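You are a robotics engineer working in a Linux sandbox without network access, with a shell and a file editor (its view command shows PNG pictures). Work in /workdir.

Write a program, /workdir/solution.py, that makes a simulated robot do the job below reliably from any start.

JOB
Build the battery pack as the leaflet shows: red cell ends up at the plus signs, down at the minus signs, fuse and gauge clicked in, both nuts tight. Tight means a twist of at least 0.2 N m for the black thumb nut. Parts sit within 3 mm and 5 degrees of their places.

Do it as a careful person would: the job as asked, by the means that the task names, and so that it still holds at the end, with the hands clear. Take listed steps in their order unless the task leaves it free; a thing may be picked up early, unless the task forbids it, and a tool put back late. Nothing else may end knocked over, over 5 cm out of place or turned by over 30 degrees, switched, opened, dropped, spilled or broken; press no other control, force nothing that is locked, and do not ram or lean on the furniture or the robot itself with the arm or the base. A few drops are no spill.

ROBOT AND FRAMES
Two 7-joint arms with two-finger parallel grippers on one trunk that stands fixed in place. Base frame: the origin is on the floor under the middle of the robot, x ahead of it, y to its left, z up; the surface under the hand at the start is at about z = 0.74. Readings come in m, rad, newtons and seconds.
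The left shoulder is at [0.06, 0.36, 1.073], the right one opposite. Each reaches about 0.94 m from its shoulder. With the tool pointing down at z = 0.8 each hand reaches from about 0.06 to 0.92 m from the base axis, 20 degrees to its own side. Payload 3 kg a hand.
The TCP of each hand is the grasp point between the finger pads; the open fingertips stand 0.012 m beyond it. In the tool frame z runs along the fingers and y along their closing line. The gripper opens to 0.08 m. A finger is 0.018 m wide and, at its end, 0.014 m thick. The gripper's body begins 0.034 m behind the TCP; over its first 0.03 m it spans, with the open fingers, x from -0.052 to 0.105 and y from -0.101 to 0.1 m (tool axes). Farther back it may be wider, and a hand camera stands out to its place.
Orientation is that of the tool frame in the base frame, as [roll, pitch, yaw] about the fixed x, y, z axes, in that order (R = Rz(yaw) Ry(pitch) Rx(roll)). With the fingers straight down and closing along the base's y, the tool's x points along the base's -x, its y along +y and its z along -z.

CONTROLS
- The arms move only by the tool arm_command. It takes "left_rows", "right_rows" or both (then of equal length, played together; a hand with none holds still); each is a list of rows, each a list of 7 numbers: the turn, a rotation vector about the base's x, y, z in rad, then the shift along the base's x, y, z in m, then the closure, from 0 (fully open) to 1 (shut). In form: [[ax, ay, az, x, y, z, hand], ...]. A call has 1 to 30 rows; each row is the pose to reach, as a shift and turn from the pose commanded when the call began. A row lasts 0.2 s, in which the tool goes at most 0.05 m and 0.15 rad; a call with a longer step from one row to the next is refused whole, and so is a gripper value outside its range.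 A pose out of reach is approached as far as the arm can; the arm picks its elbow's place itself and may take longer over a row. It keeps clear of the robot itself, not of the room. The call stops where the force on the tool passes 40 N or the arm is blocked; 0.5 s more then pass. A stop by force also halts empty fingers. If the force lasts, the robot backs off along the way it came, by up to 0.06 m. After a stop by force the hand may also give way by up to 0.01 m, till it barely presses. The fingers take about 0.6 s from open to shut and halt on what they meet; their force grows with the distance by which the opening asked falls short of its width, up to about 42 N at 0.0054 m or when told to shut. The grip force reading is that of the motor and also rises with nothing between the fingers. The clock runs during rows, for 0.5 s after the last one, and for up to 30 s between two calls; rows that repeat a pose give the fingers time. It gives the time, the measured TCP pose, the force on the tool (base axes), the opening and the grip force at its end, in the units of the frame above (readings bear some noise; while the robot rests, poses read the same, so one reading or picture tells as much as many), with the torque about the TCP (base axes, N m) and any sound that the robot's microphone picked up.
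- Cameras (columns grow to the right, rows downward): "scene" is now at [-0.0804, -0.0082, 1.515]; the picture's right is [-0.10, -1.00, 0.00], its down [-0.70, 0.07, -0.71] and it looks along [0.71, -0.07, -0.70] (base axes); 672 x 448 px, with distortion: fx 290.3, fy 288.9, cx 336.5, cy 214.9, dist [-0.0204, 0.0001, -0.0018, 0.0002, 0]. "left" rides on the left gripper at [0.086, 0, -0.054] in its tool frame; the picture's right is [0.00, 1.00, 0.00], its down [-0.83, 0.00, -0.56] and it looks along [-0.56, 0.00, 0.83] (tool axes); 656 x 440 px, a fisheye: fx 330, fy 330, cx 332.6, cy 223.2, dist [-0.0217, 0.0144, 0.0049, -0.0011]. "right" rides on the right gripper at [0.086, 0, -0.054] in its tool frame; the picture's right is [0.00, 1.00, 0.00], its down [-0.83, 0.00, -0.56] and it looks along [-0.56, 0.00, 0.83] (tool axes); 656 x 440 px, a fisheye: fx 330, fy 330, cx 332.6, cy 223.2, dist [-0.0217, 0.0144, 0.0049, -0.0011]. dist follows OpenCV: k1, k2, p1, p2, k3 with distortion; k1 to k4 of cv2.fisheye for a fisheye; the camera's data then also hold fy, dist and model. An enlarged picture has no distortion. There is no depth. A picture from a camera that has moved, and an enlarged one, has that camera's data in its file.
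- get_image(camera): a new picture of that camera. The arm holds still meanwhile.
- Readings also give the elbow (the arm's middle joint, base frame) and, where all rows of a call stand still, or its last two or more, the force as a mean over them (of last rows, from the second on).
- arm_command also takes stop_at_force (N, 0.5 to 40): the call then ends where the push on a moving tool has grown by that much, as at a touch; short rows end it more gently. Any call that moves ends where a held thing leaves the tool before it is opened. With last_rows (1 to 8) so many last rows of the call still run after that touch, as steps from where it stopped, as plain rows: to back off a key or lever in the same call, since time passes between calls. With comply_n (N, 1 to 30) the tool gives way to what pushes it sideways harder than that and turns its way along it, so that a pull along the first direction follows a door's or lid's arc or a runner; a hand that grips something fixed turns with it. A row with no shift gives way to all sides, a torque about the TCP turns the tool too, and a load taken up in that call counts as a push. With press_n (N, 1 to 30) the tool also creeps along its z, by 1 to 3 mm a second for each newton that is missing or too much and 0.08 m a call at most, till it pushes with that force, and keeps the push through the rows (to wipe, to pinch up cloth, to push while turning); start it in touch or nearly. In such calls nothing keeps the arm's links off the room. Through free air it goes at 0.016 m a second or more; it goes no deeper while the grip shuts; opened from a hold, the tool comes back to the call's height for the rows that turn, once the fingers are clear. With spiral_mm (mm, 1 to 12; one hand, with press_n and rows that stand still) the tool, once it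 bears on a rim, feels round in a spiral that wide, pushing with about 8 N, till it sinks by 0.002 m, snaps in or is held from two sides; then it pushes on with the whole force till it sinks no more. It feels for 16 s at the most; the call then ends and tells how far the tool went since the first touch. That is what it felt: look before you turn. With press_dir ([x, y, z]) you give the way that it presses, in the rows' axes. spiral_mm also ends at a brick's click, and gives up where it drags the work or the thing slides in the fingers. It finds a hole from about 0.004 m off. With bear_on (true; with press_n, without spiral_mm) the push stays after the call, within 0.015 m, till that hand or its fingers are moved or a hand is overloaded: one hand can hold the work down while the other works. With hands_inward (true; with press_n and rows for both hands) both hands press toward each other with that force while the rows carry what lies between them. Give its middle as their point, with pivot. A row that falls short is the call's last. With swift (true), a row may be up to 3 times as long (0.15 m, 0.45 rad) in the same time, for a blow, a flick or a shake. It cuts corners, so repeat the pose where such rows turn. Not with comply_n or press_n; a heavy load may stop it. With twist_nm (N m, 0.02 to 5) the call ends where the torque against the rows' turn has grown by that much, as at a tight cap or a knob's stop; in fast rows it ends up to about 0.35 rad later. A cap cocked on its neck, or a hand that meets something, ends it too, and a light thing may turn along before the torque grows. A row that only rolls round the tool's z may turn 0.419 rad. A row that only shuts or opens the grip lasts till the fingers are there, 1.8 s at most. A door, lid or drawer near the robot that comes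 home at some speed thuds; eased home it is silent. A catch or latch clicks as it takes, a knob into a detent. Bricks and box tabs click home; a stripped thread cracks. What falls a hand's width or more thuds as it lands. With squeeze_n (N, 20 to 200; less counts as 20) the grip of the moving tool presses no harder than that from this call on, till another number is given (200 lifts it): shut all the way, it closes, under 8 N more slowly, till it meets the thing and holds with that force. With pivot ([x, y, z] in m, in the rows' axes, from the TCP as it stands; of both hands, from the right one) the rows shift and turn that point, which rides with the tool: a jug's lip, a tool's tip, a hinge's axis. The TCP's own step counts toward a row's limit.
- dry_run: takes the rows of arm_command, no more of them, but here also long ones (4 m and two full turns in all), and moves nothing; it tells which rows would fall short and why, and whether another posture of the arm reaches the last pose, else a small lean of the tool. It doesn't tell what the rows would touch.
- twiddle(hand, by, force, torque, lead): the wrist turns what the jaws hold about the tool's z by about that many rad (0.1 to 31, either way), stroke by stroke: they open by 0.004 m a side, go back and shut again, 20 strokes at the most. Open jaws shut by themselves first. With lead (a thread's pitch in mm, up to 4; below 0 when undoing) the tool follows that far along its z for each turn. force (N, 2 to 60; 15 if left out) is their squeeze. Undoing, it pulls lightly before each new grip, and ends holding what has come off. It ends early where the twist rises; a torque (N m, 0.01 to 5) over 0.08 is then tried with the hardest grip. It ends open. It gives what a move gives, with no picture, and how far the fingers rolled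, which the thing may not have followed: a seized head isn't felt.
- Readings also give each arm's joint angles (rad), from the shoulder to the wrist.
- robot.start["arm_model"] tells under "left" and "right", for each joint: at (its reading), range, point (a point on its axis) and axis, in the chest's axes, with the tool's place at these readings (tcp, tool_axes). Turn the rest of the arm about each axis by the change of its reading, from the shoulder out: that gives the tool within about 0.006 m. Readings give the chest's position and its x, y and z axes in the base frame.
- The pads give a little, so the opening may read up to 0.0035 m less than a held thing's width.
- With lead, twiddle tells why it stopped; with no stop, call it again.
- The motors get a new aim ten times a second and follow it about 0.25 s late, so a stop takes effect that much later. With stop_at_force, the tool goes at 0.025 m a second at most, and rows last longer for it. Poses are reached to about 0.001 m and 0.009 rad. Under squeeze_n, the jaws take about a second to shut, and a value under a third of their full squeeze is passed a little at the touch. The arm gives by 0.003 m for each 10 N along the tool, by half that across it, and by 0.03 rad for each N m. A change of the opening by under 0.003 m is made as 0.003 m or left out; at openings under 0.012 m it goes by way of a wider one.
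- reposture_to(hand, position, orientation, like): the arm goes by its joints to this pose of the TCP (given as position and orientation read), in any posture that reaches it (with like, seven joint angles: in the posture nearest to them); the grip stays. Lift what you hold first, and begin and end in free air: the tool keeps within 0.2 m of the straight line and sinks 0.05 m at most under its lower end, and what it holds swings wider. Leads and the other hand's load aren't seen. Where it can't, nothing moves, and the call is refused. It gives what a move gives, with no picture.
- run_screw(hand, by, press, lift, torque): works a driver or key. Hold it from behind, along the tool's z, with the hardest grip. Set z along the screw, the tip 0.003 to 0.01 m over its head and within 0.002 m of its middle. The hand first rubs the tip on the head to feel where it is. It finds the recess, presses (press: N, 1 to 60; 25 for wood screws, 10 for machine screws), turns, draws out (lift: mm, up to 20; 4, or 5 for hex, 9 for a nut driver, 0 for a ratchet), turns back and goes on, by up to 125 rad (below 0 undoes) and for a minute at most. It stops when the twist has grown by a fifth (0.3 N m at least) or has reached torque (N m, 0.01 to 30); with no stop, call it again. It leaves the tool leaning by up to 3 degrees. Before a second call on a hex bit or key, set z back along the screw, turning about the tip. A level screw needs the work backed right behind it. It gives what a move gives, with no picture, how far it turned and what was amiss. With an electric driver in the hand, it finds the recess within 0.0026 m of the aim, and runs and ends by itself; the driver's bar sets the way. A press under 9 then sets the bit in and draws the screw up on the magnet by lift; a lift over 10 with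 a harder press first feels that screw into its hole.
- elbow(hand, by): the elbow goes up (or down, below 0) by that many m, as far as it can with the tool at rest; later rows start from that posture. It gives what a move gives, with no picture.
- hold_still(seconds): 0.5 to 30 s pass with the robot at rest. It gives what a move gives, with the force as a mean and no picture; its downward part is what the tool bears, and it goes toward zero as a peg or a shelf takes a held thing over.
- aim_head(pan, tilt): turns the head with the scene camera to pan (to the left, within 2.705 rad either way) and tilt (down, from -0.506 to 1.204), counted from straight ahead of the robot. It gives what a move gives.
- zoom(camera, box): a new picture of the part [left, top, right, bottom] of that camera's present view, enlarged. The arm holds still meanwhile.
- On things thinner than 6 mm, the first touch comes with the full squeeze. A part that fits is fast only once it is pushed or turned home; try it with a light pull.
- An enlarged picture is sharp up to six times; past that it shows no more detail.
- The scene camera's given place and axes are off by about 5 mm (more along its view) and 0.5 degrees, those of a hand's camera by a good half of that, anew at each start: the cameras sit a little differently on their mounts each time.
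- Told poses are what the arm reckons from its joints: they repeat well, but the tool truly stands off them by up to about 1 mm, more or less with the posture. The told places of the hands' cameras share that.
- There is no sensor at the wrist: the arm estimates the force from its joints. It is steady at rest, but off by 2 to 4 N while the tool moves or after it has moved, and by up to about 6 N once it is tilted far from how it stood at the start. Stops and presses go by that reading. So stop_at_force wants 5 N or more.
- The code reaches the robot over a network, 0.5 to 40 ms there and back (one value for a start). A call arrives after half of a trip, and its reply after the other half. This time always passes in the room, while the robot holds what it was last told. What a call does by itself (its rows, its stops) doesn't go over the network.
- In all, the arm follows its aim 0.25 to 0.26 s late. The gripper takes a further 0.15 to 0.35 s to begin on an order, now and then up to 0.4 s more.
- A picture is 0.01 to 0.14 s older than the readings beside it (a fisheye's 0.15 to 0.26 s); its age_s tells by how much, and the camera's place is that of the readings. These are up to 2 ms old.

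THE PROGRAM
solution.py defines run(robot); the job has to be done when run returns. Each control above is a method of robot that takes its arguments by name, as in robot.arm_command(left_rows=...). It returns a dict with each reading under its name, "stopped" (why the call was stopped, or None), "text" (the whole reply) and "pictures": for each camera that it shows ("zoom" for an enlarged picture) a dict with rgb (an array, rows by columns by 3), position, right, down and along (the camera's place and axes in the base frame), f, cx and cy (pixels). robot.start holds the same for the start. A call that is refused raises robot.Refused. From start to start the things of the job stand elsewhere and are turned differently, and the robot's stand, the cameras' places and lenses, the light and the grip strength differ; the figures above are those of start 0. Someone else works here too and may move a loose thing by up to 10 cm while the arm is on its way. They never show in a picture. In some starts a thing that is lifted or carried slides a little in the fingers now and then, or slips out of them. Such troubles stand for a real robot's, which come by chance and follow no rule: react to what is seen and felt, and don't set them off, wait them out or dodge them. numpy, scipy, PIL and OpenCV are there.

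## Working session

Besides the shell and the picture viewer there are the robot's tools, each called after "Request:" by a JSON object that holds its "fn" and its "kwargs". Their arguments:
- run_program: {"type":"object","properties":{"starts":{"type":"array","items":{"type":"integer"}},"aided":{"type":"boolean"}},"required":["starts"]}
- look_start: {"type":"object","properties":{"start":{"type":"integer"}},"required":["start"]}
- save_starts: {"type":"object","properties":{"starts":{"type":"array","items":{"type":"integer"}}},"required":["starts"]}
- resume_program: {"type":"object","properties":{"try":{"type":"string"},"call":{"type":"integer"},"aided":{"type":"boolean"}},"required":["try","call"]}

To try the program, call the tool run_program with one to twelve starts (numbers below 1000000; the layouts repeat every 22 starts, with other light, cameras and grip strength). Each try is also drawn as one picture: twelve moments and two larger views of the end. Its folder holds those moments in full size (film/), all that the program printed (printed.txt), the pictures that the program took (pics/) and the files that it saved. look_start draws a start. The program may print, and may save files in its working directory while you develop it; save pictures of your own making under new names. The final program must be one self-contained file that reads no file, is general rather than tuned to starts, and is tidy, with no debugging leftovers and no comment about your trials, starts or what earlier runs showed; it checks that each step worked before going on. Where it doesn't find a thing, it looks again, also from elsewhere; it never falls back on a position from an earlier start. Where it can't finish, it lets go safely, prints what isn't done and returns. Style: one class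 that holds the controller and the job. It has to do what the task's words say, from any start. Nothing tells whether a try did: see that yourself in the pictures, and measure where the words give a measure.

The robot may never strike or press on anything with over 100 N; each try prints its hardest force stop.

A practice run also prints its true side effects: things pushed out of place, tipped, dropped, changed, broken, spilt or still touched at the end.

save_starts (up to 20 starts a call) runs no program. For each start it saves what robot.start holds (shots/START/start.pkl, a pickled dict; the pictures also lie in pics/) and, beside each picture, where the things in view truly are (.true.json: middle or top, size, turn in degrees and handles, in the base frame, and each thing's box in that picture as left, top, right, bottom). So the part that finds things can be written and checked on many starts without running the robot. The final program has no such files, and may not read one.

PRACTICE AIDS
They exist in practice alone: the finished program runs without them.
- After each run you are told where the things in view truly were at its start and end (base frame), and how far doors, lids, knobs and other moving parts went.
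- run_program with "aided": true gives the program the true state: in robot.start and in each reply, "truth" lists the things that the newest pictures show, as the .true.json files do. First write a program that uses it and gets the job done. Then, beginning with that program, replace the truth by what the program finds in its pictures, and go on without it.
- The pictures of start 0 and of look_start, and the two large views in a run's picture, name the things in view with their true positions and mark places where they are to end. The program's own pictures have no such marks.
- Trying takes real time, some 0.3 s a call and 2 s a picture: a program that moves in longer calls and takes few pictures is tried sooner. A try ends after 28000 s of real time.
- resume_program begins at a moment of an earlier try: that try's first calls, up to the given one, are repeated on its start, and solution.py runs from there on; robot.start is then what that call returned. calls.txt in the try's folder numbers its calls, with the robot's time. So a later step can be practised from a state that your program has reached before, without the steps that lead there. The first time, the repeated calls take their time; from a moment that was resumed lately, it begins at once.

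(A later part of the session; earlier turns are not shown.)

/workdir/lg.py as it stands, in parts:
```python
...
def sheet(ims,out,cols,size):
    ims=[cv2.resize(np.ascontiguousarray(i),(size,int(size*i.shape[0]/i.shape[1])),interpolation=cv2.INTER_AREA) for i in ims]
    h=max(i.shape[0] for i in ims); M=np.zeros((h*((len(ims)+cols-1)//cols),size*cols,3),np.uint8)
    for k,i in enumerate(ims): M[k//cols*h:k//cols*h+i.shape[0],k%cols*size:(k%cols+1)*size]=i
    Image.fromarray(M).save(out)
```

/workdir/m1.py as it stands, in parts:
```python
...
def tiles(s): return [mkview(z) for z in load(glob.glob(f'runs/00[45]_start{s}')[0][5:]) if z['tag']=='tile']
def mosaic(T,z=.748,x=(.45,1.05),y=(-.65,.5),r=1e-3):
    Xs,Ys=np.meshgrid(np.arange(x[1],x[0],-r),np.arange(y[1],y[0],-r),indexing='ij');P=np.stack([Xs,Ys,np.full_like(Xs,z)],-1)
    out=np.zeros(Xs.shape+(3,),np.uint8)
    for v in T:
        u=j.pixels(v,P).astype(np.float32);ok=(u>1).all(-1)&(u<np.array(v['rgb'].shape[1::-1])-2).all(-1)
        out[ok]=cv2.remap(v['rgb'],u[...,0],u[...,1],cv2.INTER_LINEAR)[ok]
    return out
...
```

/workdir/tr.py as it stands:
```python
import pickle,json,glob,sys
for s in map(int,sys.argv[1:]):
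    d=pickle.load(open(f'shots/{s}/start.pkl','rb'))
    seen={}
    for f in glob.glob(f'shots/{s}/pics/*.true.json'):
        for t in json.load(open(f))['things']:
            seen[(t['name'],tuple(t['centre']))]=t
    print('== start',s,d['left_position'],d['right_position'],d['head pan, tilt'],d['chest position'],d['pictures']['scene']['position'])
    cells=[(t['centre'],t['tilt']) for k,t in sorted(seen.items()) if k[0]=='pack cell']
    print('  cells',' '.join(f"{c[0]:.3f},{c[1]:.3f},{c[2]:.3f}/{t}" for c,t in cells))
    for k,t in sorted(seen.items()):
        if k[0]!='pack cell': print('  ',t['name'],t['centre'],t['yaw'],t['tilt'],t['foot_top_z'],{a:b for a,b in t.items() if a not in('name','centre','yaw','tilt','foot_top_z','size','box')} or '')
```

View /workdir/v/a.png

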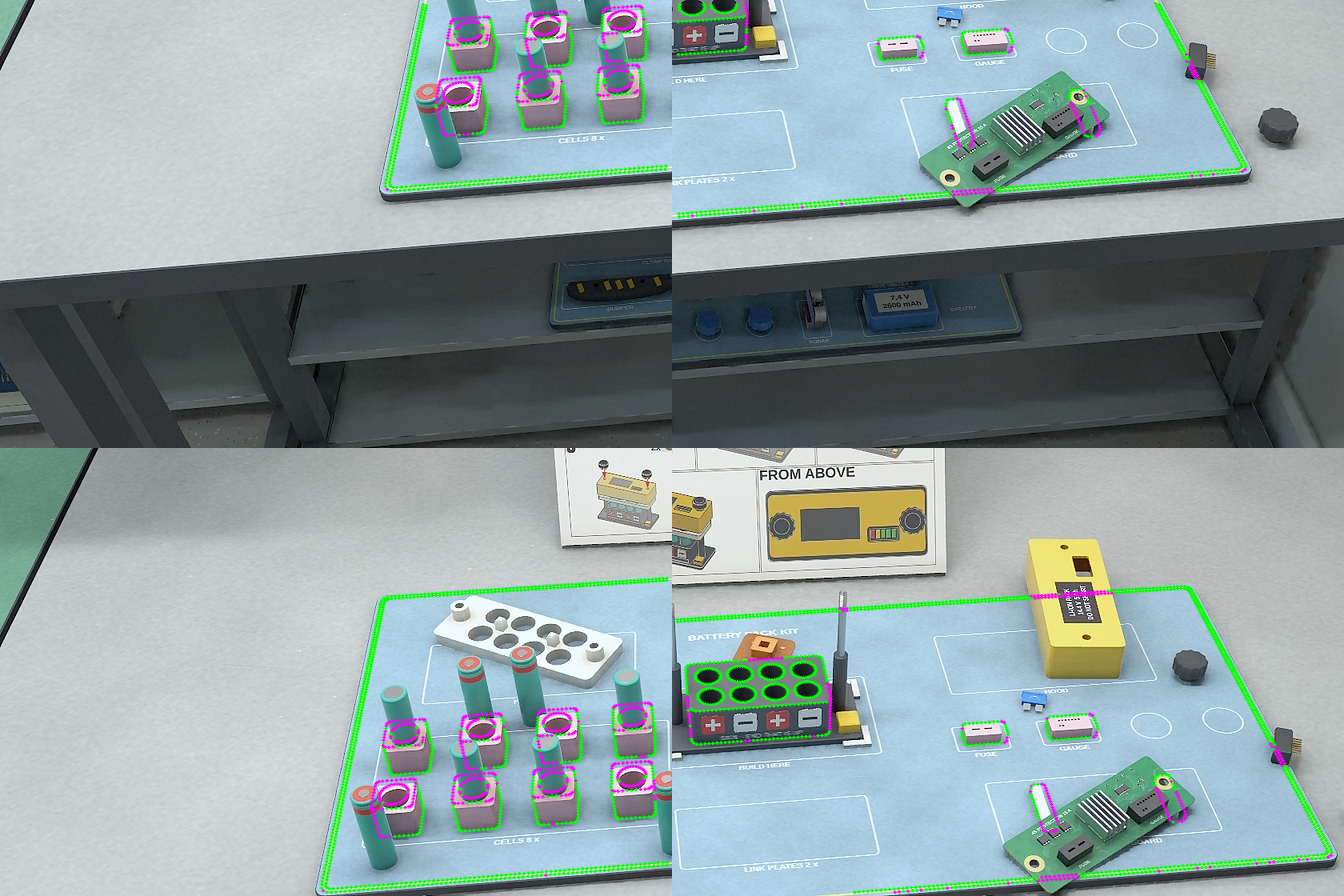

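```bash
cd /workdir; ls -la . src runs; cat src/a_head.py
```

```text
.:
total 96
drwxr-xr-x  8 agent agent 4096 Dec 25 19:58 .
drwxr-xr-x 22 root  root  4096 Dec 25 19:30 ..
-rw-r--r--  1 agent agent 3539 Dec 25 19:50 d1.py
-rw-r--r--  1 agent agent 1972 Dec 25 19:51 d2.py
-rw-r--r--  1 agent agent 2871 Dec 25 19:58 d3.py
-rw-r--r--  1 agent agent 3544 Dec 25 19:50 dims.py
-rw-r--r--  1 agent agent 1477 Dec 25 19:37 e1.py
-rw-r--r--  1 agent agent 1649 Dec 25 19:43 e2.py
-rw-r--r--  1 agent agent 2201 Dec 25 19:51 e3.py
-rw-r--r--  1 agent agent 3417 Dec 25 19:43 ex.py
-rw-r--r--  1 agent agent  505 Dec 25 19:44 lg.py
-rw-r--r--  1 agent agent 1023 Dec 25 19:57 m1.py
-rw-r--r--  1 agent agent  525 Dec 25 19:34 mont.py
drwxr-xr-x  2 agent agent 4096 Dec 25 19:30 pics
drwxr-xr-x 16 agent agent 4096 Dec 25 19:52 runs
drwxr-xr-x 13 agent agent 4096 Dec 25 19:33 shots
-rw-r--r--  1 agent agent 5618 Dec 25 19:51 solution.py
drwxr-xr-x  2 agent agent 4096 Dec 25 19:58 src
drwxr-xr-x  3 agent agent 4096 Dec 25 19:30 start0
-rw-r--r--  1 agent agent  830 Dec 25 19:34 tr.py
-rw-r--r--  1 agent agent 1017 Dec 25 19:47 tri.py
drwxr-xr-x  2 agent agent 4096 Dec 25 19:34 v

runs:
total 64
drwxr-xr-x 16 agent agent 4096 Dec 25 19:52 .
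drwxr-xr-x  8 agent agent 4096 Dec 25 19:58 ..
drwxr-xr-x  4 agent agent 4096 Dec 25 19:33 002_start0
drwxr-xr-x  4 agent agent 4096 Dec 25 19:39 003_start0
drwxr-xr-x  4 agent agent 4096 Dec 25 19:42 004_start1
drwxr-xr-x  4 agent agent 4096 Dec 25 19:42 004_start2
drwxr-xr-x  4 agent agent 4096 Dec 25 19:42 004_start3
drwxr-xr-x  4 agent agent 4096 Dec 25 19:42 004_start4
drwxr-xr-x  4 agent agent 4096 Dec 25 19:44 005_start0
drwxr-xr-x  4 agent agent 4096 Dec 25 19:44 005_start10
drwxr-xr-x  4 agent agent 4096 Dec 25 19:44 005_start5
drwxr-xr-x  4 agent agent 4096 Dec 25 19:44 005_start6
drwxr-xr-x  4 agent agent 4096 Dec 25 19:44 005_start7
drwxr-xr-x  4 agent agent 4096 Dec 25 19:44 005_start8
drwxr-xr-x  4 agent agent 4096 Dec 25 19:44 005_start9
drwxr-xr-x  4 agent agent 4096 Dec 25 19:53 006_start0

src:
total 28
drwxr-xr-x 2 agent agent 4096 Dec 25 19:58 .
drwxr-xr-x 8 agent agent 4096 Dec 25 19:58 ..
-rw-r--r-- 1 agent agent 4723 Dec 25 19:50 a_head.py
-rw-r--r-- 1 agent agent 3842 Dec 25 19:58 b_shapes.py
-rw-r--r-- 1 agent agent 7498 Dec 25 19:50 v_vision.py
"""Builds the battery pack of the leaflet with two arms, guided by shape models of its parts."""

import time

import cv2
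import numpy as np
from scipy import ndimage
from scipy.spatial import ConvexHull
from scipy.spatial.transform import Rotation

MM = 1e-3
DEG = np.pi / 180
X, Y, Z = np.eye(3)
DOWN = np.diag([-1.0, 1.0, -1.0])

# An edge is sought where one of these mixes of log(R, G, B) falls from its inside to its outside.
ANY, DARK, LIGHT, GREEN, YELLOW, WARM, BLUE, TEAL, RED = range(9)
MIXES = np.array([[0, 0, 0], [-.33, -.33, -.33], [.33, .33, .33], [-.6, 1, -.4], [.5, .5, -1],
                  [1, 0, -1], [-1, 0, 1], [-1, 1, 0], [1, -1, 0]], np.float32)


def turn(vector):
    return Rotation.from_rotvec(vector).as_matrix()


def turn_of(matrix):
    return Rotation.from_matrix(matrix[:3, :3]).as_rotvec()


def pose(position=(0, 0, 0), axes=np.eye(3)):
    result = np.eye(4)
    result[:3, :3], result[:3, 3] = axes, position
    return result


def inverse(frame):
    return pose(-frame[:3, :3].T @ frame[:3, 3], frame[:3, :3].T)


def carry(frame, points):
    return points @ frame[:3, :3].T + frame[:3, 3]


def shifted(frame, shift):
    return pose(frame[:3, 3] + shift, frame[:3, :3])


def nudged(frame, change):
    """The frame shifted by change[:3] and turned about its origin by change[3:]."""
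    return pose(frame[:3, 3] + change[:3], turn(change[3:]) @ frame[:3, :3])


def unit(vectors):
    return vectors / (np.linalg.norm(vectors, axis=-1, keepdims=True) + 1e-12)


def oblong(length, width, z, at=(0, 0), radius=0.0):
    """A level rectangle with round corners, counterclockwise, in mm."""
    points = []
    for quarter, corner in enumerate([(1, 1), (-1, 1), (-1, -1), (1, -1)]):
        middle = np.add(at, np.multiply(corner, (length / 2 - radius, width / 2 - radius)))
        for angle in (quarter + np.linspace(0, 1, 4 if radius else 1)) * np.pi / 2:
            points.append([*(middle + radius * np.array([np.cos(angle), np.sin(angle)])), z])
    return np.array(points)


def circle(diameter, z, at=(0, 0), sides=32):
    angle = np.arange(sides) * 2 * np.pi / sides
    return np.stack([at[0] + diameter / 2 * np.cos(angle), at[1] + diameter / 2 * np.sin(angle),
                     np.full(sides, z)], 1)


def block(length, width, low, high, at=(0, 0), radius=0.0, bevel=0.0):
    inner = (length - 2 * bevel, width - 2 * bevel)
    rings = [oblong(*inner, z, at, radius) for z in (low, high)]
    if bevel:
        rings += [oblong(*size, z, at) for z in (low + bevel, high - bevel)
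                  for size in ((length, inner[1]), (inner[0], width))]
    return np.vstack(rings)


def rod(diameter, low, high, at=(0, 0), sides=32):
    return np.vstack([circle(diameter, z, at, sides) for z in (low, high)])


def upright(loop, y):
    """A level loop stood up on the wall at y, facing away from the origin."""
    stood = np.stack([loop[:, 0], np.full(len(loop), y), loop[:, 1]], 1)
    return stood if y < 0 else stood[::-1]


def shape(solids, marks=(), spacing=2.0):
    """A part's model from convex solids (corners, outline mix, crease mix) and flat marks (loop, mix)."""
    planes, corners, lines = [], [], []
    for points, rim, crease in solids:
        hull = ConvexHull(points)
        planes.append(np.unique(hull.equations.round(6), axis=0) * [1, 1, 1, MM])
        corners.append(points[hull.vertices] * MM)
        for face, neighbours in enumerate(hull.neighbors):
            for skipped, other in enumerate(neighbours):
                one, two = hull.equations[face, :3], hull.equations[other, :3]
                if other > face and one @ two < 0.9999 and rim is not None:
                    start, end = points[np.delete(hull.simplices[face], skipped)]
                    sharp = crease is not None and one @ two < 0.5
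                    lines.append((start, end, one, two, one + two, rim, crease if sharp else -1))
    for loop, mix in marks:
        following = np.roll(loop, -1, axis=0)
        normal = unit(np.cross(loop, following).sum(0))
        lines += [(start, end, normal, normal, np.cross(end - start, normal), -1, mix)
                  for start, end in zip(loop, following)]
    samples = []
    for start, end, *rest in lines:
        length = np.linalg.norm(end - start)
        count = max(1, round(length / spacing))
        samples += [((start + (end - start) * (k + 0.5) / count) * MM, (end - start) / length, *rest,
                     length / count / spacing) for k in range(count)]
    names = ("point", "tangent", "face1", "face2", "out", "rim", "crease", "weight")
    model = {name: np.array(column) for name, column in zip(names, zip(*samples))}
    return dict(model, planes=planes, corners=corners)
```

```bash
cd /workdir; cat src/b_shapes.py; cat src/v_vision.py; cat dims.py; cat m1.py; cat lg.py; cat ex.py
```

```text
# The parts, in mm. In each part's own frame x points right and y back as the leaflet shows it, z up.
SLOTS = [(x, y) for x in (-36, -12, 12, 36) for y in (12, -12)]
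POSTS = [(-62, 0), (62, 0)]
PEGS = [(-24, 0), (24, 0)]
SIGNS = {-36: "plus", -12: "minus", 12: "plus", 36: "minus"}
FOAMS = [(x, y) for x in (-173, -227, -281, -335) for y in (-127, -65)]
FUSE_SOCKET, GAUGE_SOCKET = (-34, -10), (34, -11)
PINS = [(2.54 * k, 3) for k in range(-3, 4)] + [(-7.62, -3), (-5.08, -3)]
BLADES = [(-4.6, 0), (4.6, 0)]


def make_models():
    holder = shape(
        [(block(150, 64, 0, 5, radius=4), None, None), (block(104, 56, 5, 37, radius=5), DARK, ANY),
         (block(16, 15.6, 5, 14.5, (66, -20), bevel=1), YELLOW, None)]
        + [(rod(10.9, 5, 58, at, 24), DARK, ANY) for at in POSTS]
        + [(np.vstack([rod(5.8, 58, 114, at, 24), circle(3, 116, at, 24)]), ANY, None) for at in POSTS],
        [(circle(19, 37, at), DARK) for at in SLOTS]
        + [(upright(oblong(17.2, 17.3, 0, (x, 22.8), 2), -28), RED if sign == "plus" else LIGHT)
           for x, sign in SIGNS.items()])
    kit = shape(
        [(block(760, 320, -8, 0, (0, -30), 8), None, None)]
        + [(block(30, 30, 0, 26, at, 3), WARM, None) for at in FOAMS]
        + [(block(28, 15, 0, 10, (165, -39)), WARM, None), (block(32, 17, 0, 10, (232, -39)), WARM, None)]
        + [(block(8, 40, 0, 8, (x, -122)), WARM, None) for x in (190, 280)],
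        [(oblong(754, 314, 0, (0, -30), 6), YELLOW), (oblong(750, 310, 0, (0, -30), 4), BLUE)], 6)
    foam = shape([(block(30, 30, 0, 26, radius=3), WARM, LIGHT)], [(circle(19.6, 26), DARK)], 1.5)
    can = (np.vstack([rod(18.25, 0.6, 64.2), rod(17.1, 0, 64.8)]), TEAL, None)
    plus = shape([can], [(circle(15.2, 64.8), RED)])
    minus = shape([can], [(circle(14, 64.8), RED)])
    frame = shape(
        [(block(144, 54, 0, 10, radius=4.7), ANY, LIGHT)] + [(rod(14, 10, 21, at, 24), ANY, None) for at in POSTS]
        + [(np.vstack([block(7, 7, 10, 17.5, at), oblong(4, 4, 20.2, at)]), ANY, None) for at in PEGS],
        [(circle(19.6, 10, at), ANY) for at in SLOTS] + [(circle(7, 21, at, 16), DARK) for at in POSTS])
    link = shape([(block(43, 43, 0, 1.5, radius=6), WARM, None), (block(18, 18, 1.5, 9.5, radius=2), ANY, ANY)],
                 [(oblong(7.7, 7.7, 9.5), DARK)], 1.5)
    board = shape(
        [(block(140, 50, 0, 1.6, radius=3), GREEN, None), (block(22, 30, 1.6, 14.6), ANY, None),
         (block(24, 11.1, 1.6, 10.6, FUSE_SOCKET, 1), DARK, ANY), (block(28, 13, 1.6, 10.6, GAUGE_SOCKET, 1), DARK, ANY)],
        [(circle(14.1, 1.6, at), WARM) for at in POSTS] + [(circle(6.9, 1.6, at, 16), BLUE) for at in POSTS]
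        + [(oblong(5.9, 1.4, 10.6, np.add(FUSE_SOCKET, at)), DARK) for at in BLADES]
        + [(oblong(1.4, 1.4, 10.6, np.add(GAUGE_SOCKET, at)), DARK) for at in PINS])
    fuse = shape([(block(18.2, 4.4, 0, 10.1, bevel=0.5), BLUE, None), (block(19, 5.2, 9.7, 12.4, bevel=0.5), BLUE, None)]
                 + [(block(5.2, 0.7, -6.9, 0, at), ANY, None) for at in BLADES], [], 0.8)
    gauge = shape([(block(28, 13, 0, 12.9, bevel=1), DARK, None)]
                  + [(block(0.8, 0.8, -6.9, 0, at), WARM, None) for at in PINS],
                  [(oblong(3.9, 8, 13.1, (5 * k - 10, 0)), mix)
                   for k, mix in enumerate((RED, WARM, GREEN, GREEN, GREEN))], 1.2)
    hood = shape([(block(148, 58, 0, 32, radius=4), YELLOW, ANY)],
                 [(circle(6.8, 32, at, 16), DARK) for at in POSTS]
                 + [(oblong(55.8, 29.8, 32, (-16, 0)), DARK), (oblong(29.6, 13.7, 32, (34, -11), 1.5), DARK)])
    nut = shape([(rod(25.2, 5, 16.7), DARK, ANY), (rod(16, 0, 5), None, None)], [], 1.5)
    return dict(holder=holder, kit=kit, foam=foam, plus=plus, minus=minus, frame=frame, link=link, board=board,
                fuse=fuse, gauge=gauge, hood=hood, nut=nut)


    # ------------------------------------------------------------ fitting models to pictures

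    @staticmethod
    def pixels(view, points):
        local = carry(inverse(view["pose"]), points)
        return local[..., :2] / np.maximum(local[..., 2:], 1e-3) * view["f"] + view["centre"]

    @staticmethod
    def crossings(planes, eye, points):
        """Where the rays from the eye (0) through the points (1) enter and leave a convex solid."""
        slope = (points - eye) @ planes[:, :3].T
        reach = -(planes[:, :3] @ eye + planes[:, 3] + 0.06 * MM) / np.where(abs(slope) < 1e-12, 1e-12, slope)
        return (np.where(slope <= -1e-12, reach, -np.inf).max(1),
                np.where(slope > -1e-12, reach, np.inf).min(1))

    def outline(self, model, place, view, others=()):
        """The model's edge samples that the view shows, with their pixels, normals and colour mixes."""
        eye = carry(inverse(place), view["pose"][:3, 3])
        sight = unit(eye - model["point"])
        one, two = (sight * model["face1"]).sum(1), (sight * model["face2"]).sum(1)
        on_rim = (one * two <= 0) & (model["rim"] >= 0)
        mix = np.where(on_rim, model["rim"], np.where(np.minimum(one, two) > 0.2, model["crease"], -1))
        index = np.flatnonzero(mix >= 0)
        points, mix, shown = model["point"][index], mix[index], np.ones(len(index), bool)
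        for planes in model["planes"]:
            enter, leave = self.crossings(planes, eye, points)
            shown &= (enter >= leave) | (enter >= 1) | (leave <= 0)
            mix[(enter < leave) & (enter >= 1) & on_rim[index]] = ANY
        world = carry(place, points)
        for other, where in others:
            back = inverse(where)
            for planes in other["planes"]:
                enter, leave = self.crossings(planes, carry(back, view["pose"][:3, 3]), carry(back, world))
                shown &= (enter >= leave) | (enter >= 0.99) | (leave <= 0)
        pixel = self.pixels(view, world)
        along = self.pixels(view, carry(place, points + MM * model["tangent"][index])) - pixel
        outward = self.pixels(view, carry(place, points + 0.1 * MM * unit(model["out"][index]))) - pixel
        normal = unit(along[:, ::-1] * [1, -1])
        normal *= np.sign((normal * outward).sum(1))[:, None]
        scale = view["f"] / np.linalg.norm(eye)
        shown &= ((pixel > 3) & (pixel < np.array(view["log"].shape[1::-1]) - 4)).all(1)
        weight = model["weight"][index] * np.minimum(1, np.linalg.norm(along, axis=1) / (scale * MM))
        return dict(point=points[shown], pixel=pixel[shown], normal=normal[shown], mix=mix[shown],
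                    weight=weight[shown], scale=scale, index=index[shown])

    @staticmethod
    def seek_edges(view, line, reach):
        """Adds to each sample the three best edges within reach pixels along its normal."""
        steps = np.arange(-int(reach) - 3, int(reach) + 4)
        along = line["normal"][:, ::-1] * [1, -1]
        profile = 0
        for aside in (-1.5, 0, 1.5):
            at = ((line["pixel"] + aside * along)[:, None] + steps[:, None] * line["normal"][:, None])
            at = at.astype(np.float32)
            profile = profile + cv2.remap(view["log"], at[..., 0], at[..., 1], cv2.INTER_LINEAR,
                                          borderMode=cv2.BORDER_REPLICATE) / 3
        fall = -ndimage.gaussian_filter1d(profile, 1.0, axis=1, order=1, mode="nearest")
        plain = np.linalg.norm(ndimage.gaussian_filter1d(np.exp(profile), 1.0, axis=1, order=1, mode="nearest"),
                               axis=2)
        strength = np.where((line["mix"] == ANY)[:, None], 0.6 * np.linalg.norm(fall, axis=2),
                            np.einsum("nsc,nc->ns", fall, MIXES[line["mix"]]))
        peak = np.zeros_like(strength)
        peak[:, 2:-2] = np.where((strength >= ndimage.maximum_filter1d(strength, 3, axis=1))
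                                 & (strength > 0.02), strength, 0)[:, 2:-2]
        rows = np.arange(len(peak))[:, None]
        best = np.argsort(-peak, axis=1)[:, :3]
        value = peak[rows, best]
        best = np.clip(best, 2, len(steps) - 3)
        best += np.argmax([plain[rows, best + k] for k in (-1, 0, 1)], axis=0) - 1
        before, here, after = (plain[rows, best + k] for k in (-1, 0, 1))
        offset = np.clip(0.5 * (after - before) / np.maximum(2 * here - before - after, 1e-6), -1, 1)
        line["found"] = np.where(value > 0.25 * value[:, :1], steps[best] + offset, np.inf)
        line["trust"] = np.minimum(1, value / 0.06)

    def adjust(self, scene, spread, reaches, start=None):
        """Finds the numbers for which the (model, place, view, others) of scene(numbers) match their pictures.

        spread tells how far each number may be from zero, reaches how far edges are sought in each round.
        Returns the numbers and the share of the expected edges that was found."""
        numbers = np.zeros(len(spread)) if start is None else np.array(start, float)
        share = 0.0
        for reach in reaches:
            lines = [self.outline(*sight) for sight in scene(numbers)]
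            used = [k for k, line in enumerate(lines) if len(line["point"]) > 3]
            if not used:
                return numbers, 0.0
            for k, sight in enumerate(scene(numbers)):
                if k in used:
                    self.seek_edges(sight[2], lines[k], max(2.5, reach * lines[k]["scale"]))
            found, trust, weight = (np.concatenate([lines[k][name] for k in used])
                                    for name in ("found", "trust", "weight"))
            scale = np.concatenate([np.full(len(lines[k]["point"]), lines[k]["scale"]) for k in used])

            def offsets(values):
                sights = scene(values)
                return np.concatenate([((self.pixels(sights[k][2], carry(sights[k][1], lines[k]["point"]))
                                         - lines[k]["pixel"]) * lines[k]["normal"]).sum(1) for k in used])

            origin = numbers
            slopes = np.stack([offsets(origin + 1e-5 * axis) / 1e-5 for axis in np.eye(len(spread))], 1)
            rows = np.arange(len(found))
            for tightness in (1.2, 1.0, 0.8, 0.6, 0.5):
                limit = np.maximum(1.6, tightness * reach * scale)
                misses = np.clip(found - (slopes @ (numbers - origin))[:, None], -1e3, 1e3)
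                votes = trust * np.maximum(0, 1 - (misses / limit[:, None]) ** 2) ** 2
                choice = votes.argmax(1)
                miss, vote = misses[rows, choice], votes[rows, choice]
                weighted = slopes.T * (vote * weight / (0.6 * limit) ** 2)
                numbers = numbers + np.linalg.solve(weighted @ slopes + np.diag(1 / np.square(spread)),
                                                    weighted @ miss - numbers / np.square(spread))
            share = (vote * weight).sum() / weight.sum()
        return numbers, share

    def fit(self, model, place, views, others=(), spread=(8 * MM, 8 * MM, 2 * MM, 3 * DEG, 3 * DEG, 10 * DEG),
            reach=3 * MM):
        """Refines a part's place from pictures; returns it with the share of its edges that was found."""
        reaches = [r for r in np.array([6, 4, 3, 2, 1.4, 1, 0.6, 0.4, 0.3]) * MM if r <= reach]
        change, share = self.adjust(lambda values: [(model, nudged(place, values), view, others) for view in views],
                                    spread, reaches)
        return nudged(place, change), share

import sys,importlib
exec(open('src/a_head.py').read()+'class J:\n'+open('src/v_vision.py').read())
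from lg import load,sheet
np.set_printoptions(precision=2,suppress=True,linewidth=170)
j=J()
def mkview(z):
    A=np.array([z['right'],z['down'],z['along']]).T;u,_,v=np.linalg.svd(A)
    return dict(pose=pose(z['position'],u@v),f=z['f'],centre=np.array([z['cx'],z['cy']])+OFF,rgb=z['rgb'],log=np.log(z['rgb'].astype(np.float32)+12))
OFF=0.0
def overlay(view,items,s=1,crop=True):
    im=cv2.resize((255*(view['rgb']/255.)**.7).astype(np.uint8),None,fx=s,fy=s,interpolation=cv2.INTER_CUBIC);U=[]
    for m,p,*o in items:
        l=j.outline(m,p,view,*o)
        if len(l['point'])==0: continue
        j.seek_edges(view,l,2.5);U.append(l['pixel'])
        for u,f in zip(l['pixel'],l['found']):
            cv2.circle(im,tuple(np.round(((u+.5)*s-.5)*16).astype(int)),16,(0,255,0) if abs(f).min()<1.2 else (255,0,255),-1,cv2.LINE_AA,4)
    if crop and U:
        U=np.vstack(U)*s;c=(U.min(0)+U.max(0))/2;h=(U.max(0)-U.min(0)).max()/2+15
        im=cv2.getRectSubPix(im,(int(2*h),int(2*h)),tuple(map(float,c)))
    return im
def fitdims(build,p0,free,place,views,sig=(1e-3,3e-3),rounds=(3,2,1.2,.8,.5,.4,.3,.3,.3),others=()):
    p=dict(p0);m=build(p);pl=[]
    for v in views:
        pl.append(j.fit(m,place,[v],others,spread=(4*MM,4*MM,2*MM,2*DEG,2*DEG,4*DEG),reach=4*MM)[0])
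    for reach in rounds:
        m=build(p);Jr=[];R=[];W=[]
        ms=[]
        for k in free:
            q=dict(p);q[k]+=1e-3;mm=build(q)
            from scipy.spatial import cKDTree
            key=lambda a:np.hstack([a['point'],a['out']*1e-3,a['face1']*1e-4+a['face2']*1e-4])
            d,i=cKDTree(key(mm)).query(key(m));dp=mm['point'][i]-m['point'];dp[np.linalg.norm(dp,axis=1)>2e-5]=0
            ms.append(dp/1e-3)
        n=len(free)+6*len(views)
        for a,v in enumerate(views):
            l=j.outline(m,pl[a],v,others);j.seek_edges(v,l,max(2.5,reach*MM*l['scale']))
            off=lambda P,T:((j.pixels(v,carry(T,P))-l['pixel'])*l['normal']).sum(1)
            Jv=np.zeros((len(l['point']),n))
            for k,dp in enumerate(ms): Jv[:,k]=off(l['point']+dp[l['index']]*.01,pl[a])/.01
            for k in range(6): Jv[:,len(free)+6*a+k]=off(l['point'],nudged(pl[a],np.eye(6)[k]*1e-5))/1e-5
            lim=max(1.6,reach*MM*l['scale']);f=np.clip(l['found'],-1e3,1e3);vt=l['trust']*np.maximum(0,1-(f/lim)**2)**2;c=vt.argmax(1);r=np.arange(len(c))
            Jr.append(Jv);R.append(f[r,c]);W.append(vt[r,c]*l['weight']/(.4*lim)**2)
        Jr=np.vstack(Jr);R=np.concatenate(R);W=np.concatenate(W)
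        A=(Jr.T*W)@Jr;b=(Jr.T*W)@R
        A[:len(free),:len(free)]+=np.eye(len(free))/1.0**2
        # views agree on the orientation and, loosely, the place
        for a in range(len(views)):
            mean=np.mean([np.r_[q[:3,3],turn_of(q@inverse(pl[0]))] for q in pl],0)
            e=np.r_[pl[a][:3,3],turn_of(pl[a]@inverse(pl[0]))]-mean;w=1/np.repeat(sig,3)**2
            s=slice(len(free)+6*a,len(free)+6*a+6);A[s,s]+=np.diag(w);b[s]-=w*e
        x=np.linalg.solve(A,b)
        for k,name in enumerate(free): p[name]+=x[k]
        pl=[nudged(q,x[len(free)+6*a:][:6]) for a,q in enumerate(pl)]
    sd=np.sqrt(np.diag(np.linalg.inv(A)))
    print(' '.join(f'{k}={p[k]:.2f}({sd[i]:.2f})' for i,k in enumerate(free)))
    print('   place',np.mean([q[:3,3] for q in pl],0)*1e3,'sd',np.std([q[:3,3] for q in pl],0)*1e3,'rms',np.sqrt((W*R*R).sum()/W.sum()).round(2))
    m=build(p)
    return [overlay(v,[(m,q,others)]) for v,q in zip(views,pl)]
exec(open('dims.py').read())
import glob
def tiles(s): return [mkview(z) for z in load(glob.glob(f'runs/00[45]_start{s}')[0][5:]) if z['tag']=='tile']
def mosaic(T,z=.748,x=(.45,1.05),y=(-.65,.5),r=1e-3):
    Xs,Ys=np.meshgrid(np.arange(x[1],x[0],-r),np.arange(y[1],y[0],-r),indexing='ij');P=np.stack([Xs,Ys,np.full_like(Xs,z)],-1)
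    out=np.zeros(Xs.shape+(3,),np.uint8)
    for v in T:
        u=j.pixels(v,P).astype(np.float32);ok=(u>1).all(-1)&(u<np.array(v['rgb'].shape[1::-1])-2).all(-1)
        out[ok]=cv2.remap(v['rgb'],u[...,0],u[...,1],cv2.INTER_LINEAR)[ok]
    return out
if __name__=='__main__':
    ims=[]
    for s in(1,4):
        im=mosaic(tiles(s))
        for k in range(0,1150,50): cv2.line(im,(k,0),(k,10),(255,0,255));cv2.putText(im,str(500-k),(k+2,20),0,.35,(255,0,255))
        for k in range(0,600,50): cv2.line(im,(0,k),(10,k),(255,0,255));cv2.putText(im,str(1050-k),(12,k+4),0,.35,(255,0,255))
        ims.append(im)
    from PIL import Image
    Image.fromarray(np.vstack(ims)).save('v/a.png')
import pickle,glob,numpy as np,cv2
from PIL import Image
def load(d): return pickle.load(open(f'runs/{d}/log.pkl','rb'))
def sheet(ims,out,cols,size):
    ims=[cv2.resize(np.ascontiguousarray(i),(size,int(size*i.shape[0]/i.shape[1])),interpolation=cv2.INTER_AREA) for i in ims]
    h=max(i.shape[0] for i in ims); M=np.zeros((h*((len(ims)+cols-1)//cols),size*cols,3),np.uint8)
    for k,i in enumerate(ims): M[k//cols*h:k//cols*h+i.shape[0],k%cols*size:(k%cols+1)*size]=i
    Image.fromarray(M).save(out)
import numpy as np, cv2, pickle, time, json
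from scipy.spatial.transform import Rotation as Rot
def rv(v): return Rot.from_rotvec(np.asarray(v,float)).as_matrix()
def Rz(a): return rv([0,0,a])
def Ry(a): return rv([0,a,0])
def Rx(a): return rv([a,0,0])
DOWN=np.diag([-1.,1,-1])
rad=np.radians
def project(c,P):
    P=np.atleast_2d(P)
    q=(P-np.array(c['position']))@np.array([c['right'],c['down'],c['along']]).T
    m=c.get('model'); fy=c.get('fy',c['f'])
    if m=='fisheye':
        r=np.hypot(q[:,0],q[:,1])+1e-12; t=np.arctan2(r,q[:,2]); k=c['dist']
        td=t*(1+k[0]*t**2+k[1]*t**4+k[2]*t**6+k[3]*t**8); x=q[:,0]/r*td; y=q[:,1]/r*td
    else:
        x=q[:,0]/q[:,2]; y=q[:,1]/q[:,2]
        if m=='radial':
            k=c['dist']; r2=x*x+y*y; s=1+k[0]*r2+k[1]*r2**2+k[4]*r2**3
            x,y=x*s+2*k[2]*x*y+k[3]*(r2+2*x*x), y*s+k[2]*(r2+2*y*y)+2*k[3]*x*y
    return np.stack([c['f']*x+c['cx'],fy*y+c['cy']],1)
class Ex:
    verbose=False
    def __init__(s,robot):
        s.r=robot; s.st=robot.start; s.g={'left':0.,'right':0.}; s.log=[]
        s.cam={}
        for h in('left','right'):
            if h in robot.start.get('pictures',{}):
                c=robot.start['pictures'][h]; p,R=s.pose(h)
                s.cam[h]=(c,R.T@(c['position']-p),R.T@np.array([c['right'],c['down'],c['along']]).T)
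    def pose(s,h): return np.array(s.st[h+'_position']),Rot.from_euler('xyz',s.st[h+'_orientation']).as_matrix()
    def call(s,n,**k):
        r=getattr(s.r,n)(**k)
        if 'left_position' in r: s.st=r
        return r
    def move(s,h,p,R=None,g=None,v=0.04,w=0.13,**k):
        p0,R0=s.pose(h)
        if R is None:R=R0
        if g is not None: s.g[h]=g
        d=np.array(p)-p0; a=Rot.from_matrix(R@R0.T).as_rotvec()
        n=max(1,int(np.ceil(max(np.linalg.norm(d)/v,np.linalg.norm(a)/w))))
        done=0
        while done<n:
            m=min(30,n-done)
            rows=[[*map(float,a*i/n),*map(float,d*i/n),s.g[h]] for i in range(1,m+1)]
            r=s.call('arm_command',**{h+'_rows':rows},**k); done+=m
            if r['stopped']: print('STOP',r['stopped']); break
        p1,R1=s.pose(h)
        if s.verbose: print(h,'err mm',np.round((p1-p)*1e3,1),'mrad',np.round(Rot.from_matrix(R1@R.T).as_rotvec()*1e3),'q',s.st[h+'_joint angles'],'F',s.st[h+'_ft_force'],'w',s.st[h+'_width'],'t',s.st['time'])
        return r
    def camnow(s,h):
        c,t,Rc=s.cam[h]; p,R=s.pose(h); A=R@Rc
        return dict(c,position=p+R@t,right=A[:,0],down=A[:,1],along=A[:,2])
    def zoom(s,h,P,half,tag=''):
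        c=s.camnow(h); u=project(c,P)[0]; d=np.linalg.norm(np.array(P)-c['position'])
        hw=max(55,half/d*c['f']); hh=hw*440/656
        u=np.clip(u,[hw,hh],[656-hw,440-hh])
        r=s.call('zoom',camera=h,box=[int(u[0]-hw),int(u[1]-hh),int(u[0]+hw),int(u[1]+hh)])
        z=r['pictures']['zoom']; s.log.append(dict(z,tag=tag,hand=h,pose=s.pose(h),q=s.st[h+'_joint angles'],width=s.st[h+'_width']))
        return z
    def image(s,h,tag=''):
        r=s.call('get_image',camera=h); z=r['pictures'][h]
        s.log.append(dict(z,tag=tag,hand=h,pose=s.pose(h) if h!='scene' else None))
        return z
    def aim(s,h,P,dist,yaw,pitch):
        """camera at dist from P; tool yawed and pitched (forward positive)"""
        R=Rz(rad(yaw))@Ry(-rad(pitch))@DOWN; c,t,Rc=s.cam[h]
        return np.array(P)-R@Rc[:,2]*dist-R@t,R
    def save(s): pickle.dump(s.log,open('log.pkl','wb'))
```

```bash
cd /workdir; cat > m2.py <<'EOF'
__name__='x'
exec(open('m1.py').read())
from PIL import Image
ims=[mosaic(tiles(s),r=1.5e-3) for s in range(0,11)]
for k,im in enumerate(ims): cv2.putText(im,str(k),(5,25),0,.8,(255,0,255),2)
sheet(ims[:6],'v/a.png',2,767); sheet(ims[6:],'v/b.png',2,767)
EOF
python3 m2.py; python3 tr.py 0 4; ls runs/006_start0 runs/006_start0/*/ | head -40
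```

```text
== start 0 [0.5742, 0.2112, 1.0045] [0.5621, -0.2055, 1.0451] [-0.098, 0.78] [0.0003, 0.0001, 1.0728] [-0.0804 -0.0082  1.515 ]
  cells 0.616,0.320,0.780/0 0.627,0.103,0.780/0 0.650,0.227,0.780/180 0.650,0.281,0.780/180 0.712,0.173,0.780/180 0.712,0.335,0.780/180 0.737,0.218,0.780/0 0.754,0.292,0.780/0
   black thumb nut [0.766, -0.279, 0.756] 34.0 0 [0.748, 0.765] 
   cell frame [0.836, 0.216, 0.758] 178.0 0 [0.748, 0.769] 
   gauge module [0.705, -0.426, 0.746] 9.0 90 [0.74, 0.753] 
   link plate [0.704, -0.047, 0.753] 2.0 0 [0.748, 0.757] 
   link plate [0.882, 0.102, 0.753] -54.0 0 [0.748, 0.757] 
   pack fuse [0.705, -0.201, 0.751] -122.0 90 [0.748, 0.753] 
   pack hood [0.853, -0.362, 0.764] -92.0 0 [0.748, 0.78] 
   protection board [0.607, -0.315, 0.759] 58.0 9 [0.742, 0.775] 
== start 4 [0.6724, 0.1869, 1.0071] [0.5447, -0.261, 1.0052] [-0.093, 0.737] [-0.0001, -0.0, 1.0729] [-0.0783 -0.008   1.5187]
  cells 0.655,0.046,0.780/0 0.663,0.242,0.780/0 0.700,0.127,0.780/180 0.700,0.181,0.780/180 0.762,0.073,0.780/180 0.762,0.235,0.780/180 0.789,0.185,0.780/0 0.796,0.148,0.780/0
   black thumb nut [0.843, -0.442, 0.756] 25.0 0 [0.748, 0.765] 
   cell frame [0.884, 0.157, 0.758] -120.0 0 [0.748, 0.769] 
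   gauge module [0.746, -0.485, 0.754] 158.0 90 [0.748, 0.761] 
   link plate [0.73, 0.003, 0.753] -139.0 0 [0.748, 0.757] 
   link plate [0.908, -0.114, 0.753] -23.0 0 [0.748, 0.757] 
   pack fuse [0.822, -0.313, 0.751] 72.0 90 [0.748, 0.753] 
   pack hood [0.922, -0.368, 0.764] -6.0 0 [0.748, 0.78] 
   protection board [0.68, -0.326, 0.763] -61.0 9 [0.746, 0.779] 
runs/006_start0:
calls.txt
film
film.png
pics
printed.txt
solution.py

runs/006_start0/film/:
00_0s.png
01_5s.png
02_11s.png
03_16s.png
04_21s.png
05_27s.png
06_32s.png
07_38s.png
08_43s.png
09_50s.png
10_56s.png
11_57s.png

runs/006_start0/pics/:
000_left.json
000_left.png
000_right.json
000_right.png
000_scene.json
000_scene.png
056_zoom.json
056_zoom.png
057_zoom.json
057_zoom.png
058_zoom.json
058_zoom.png
```

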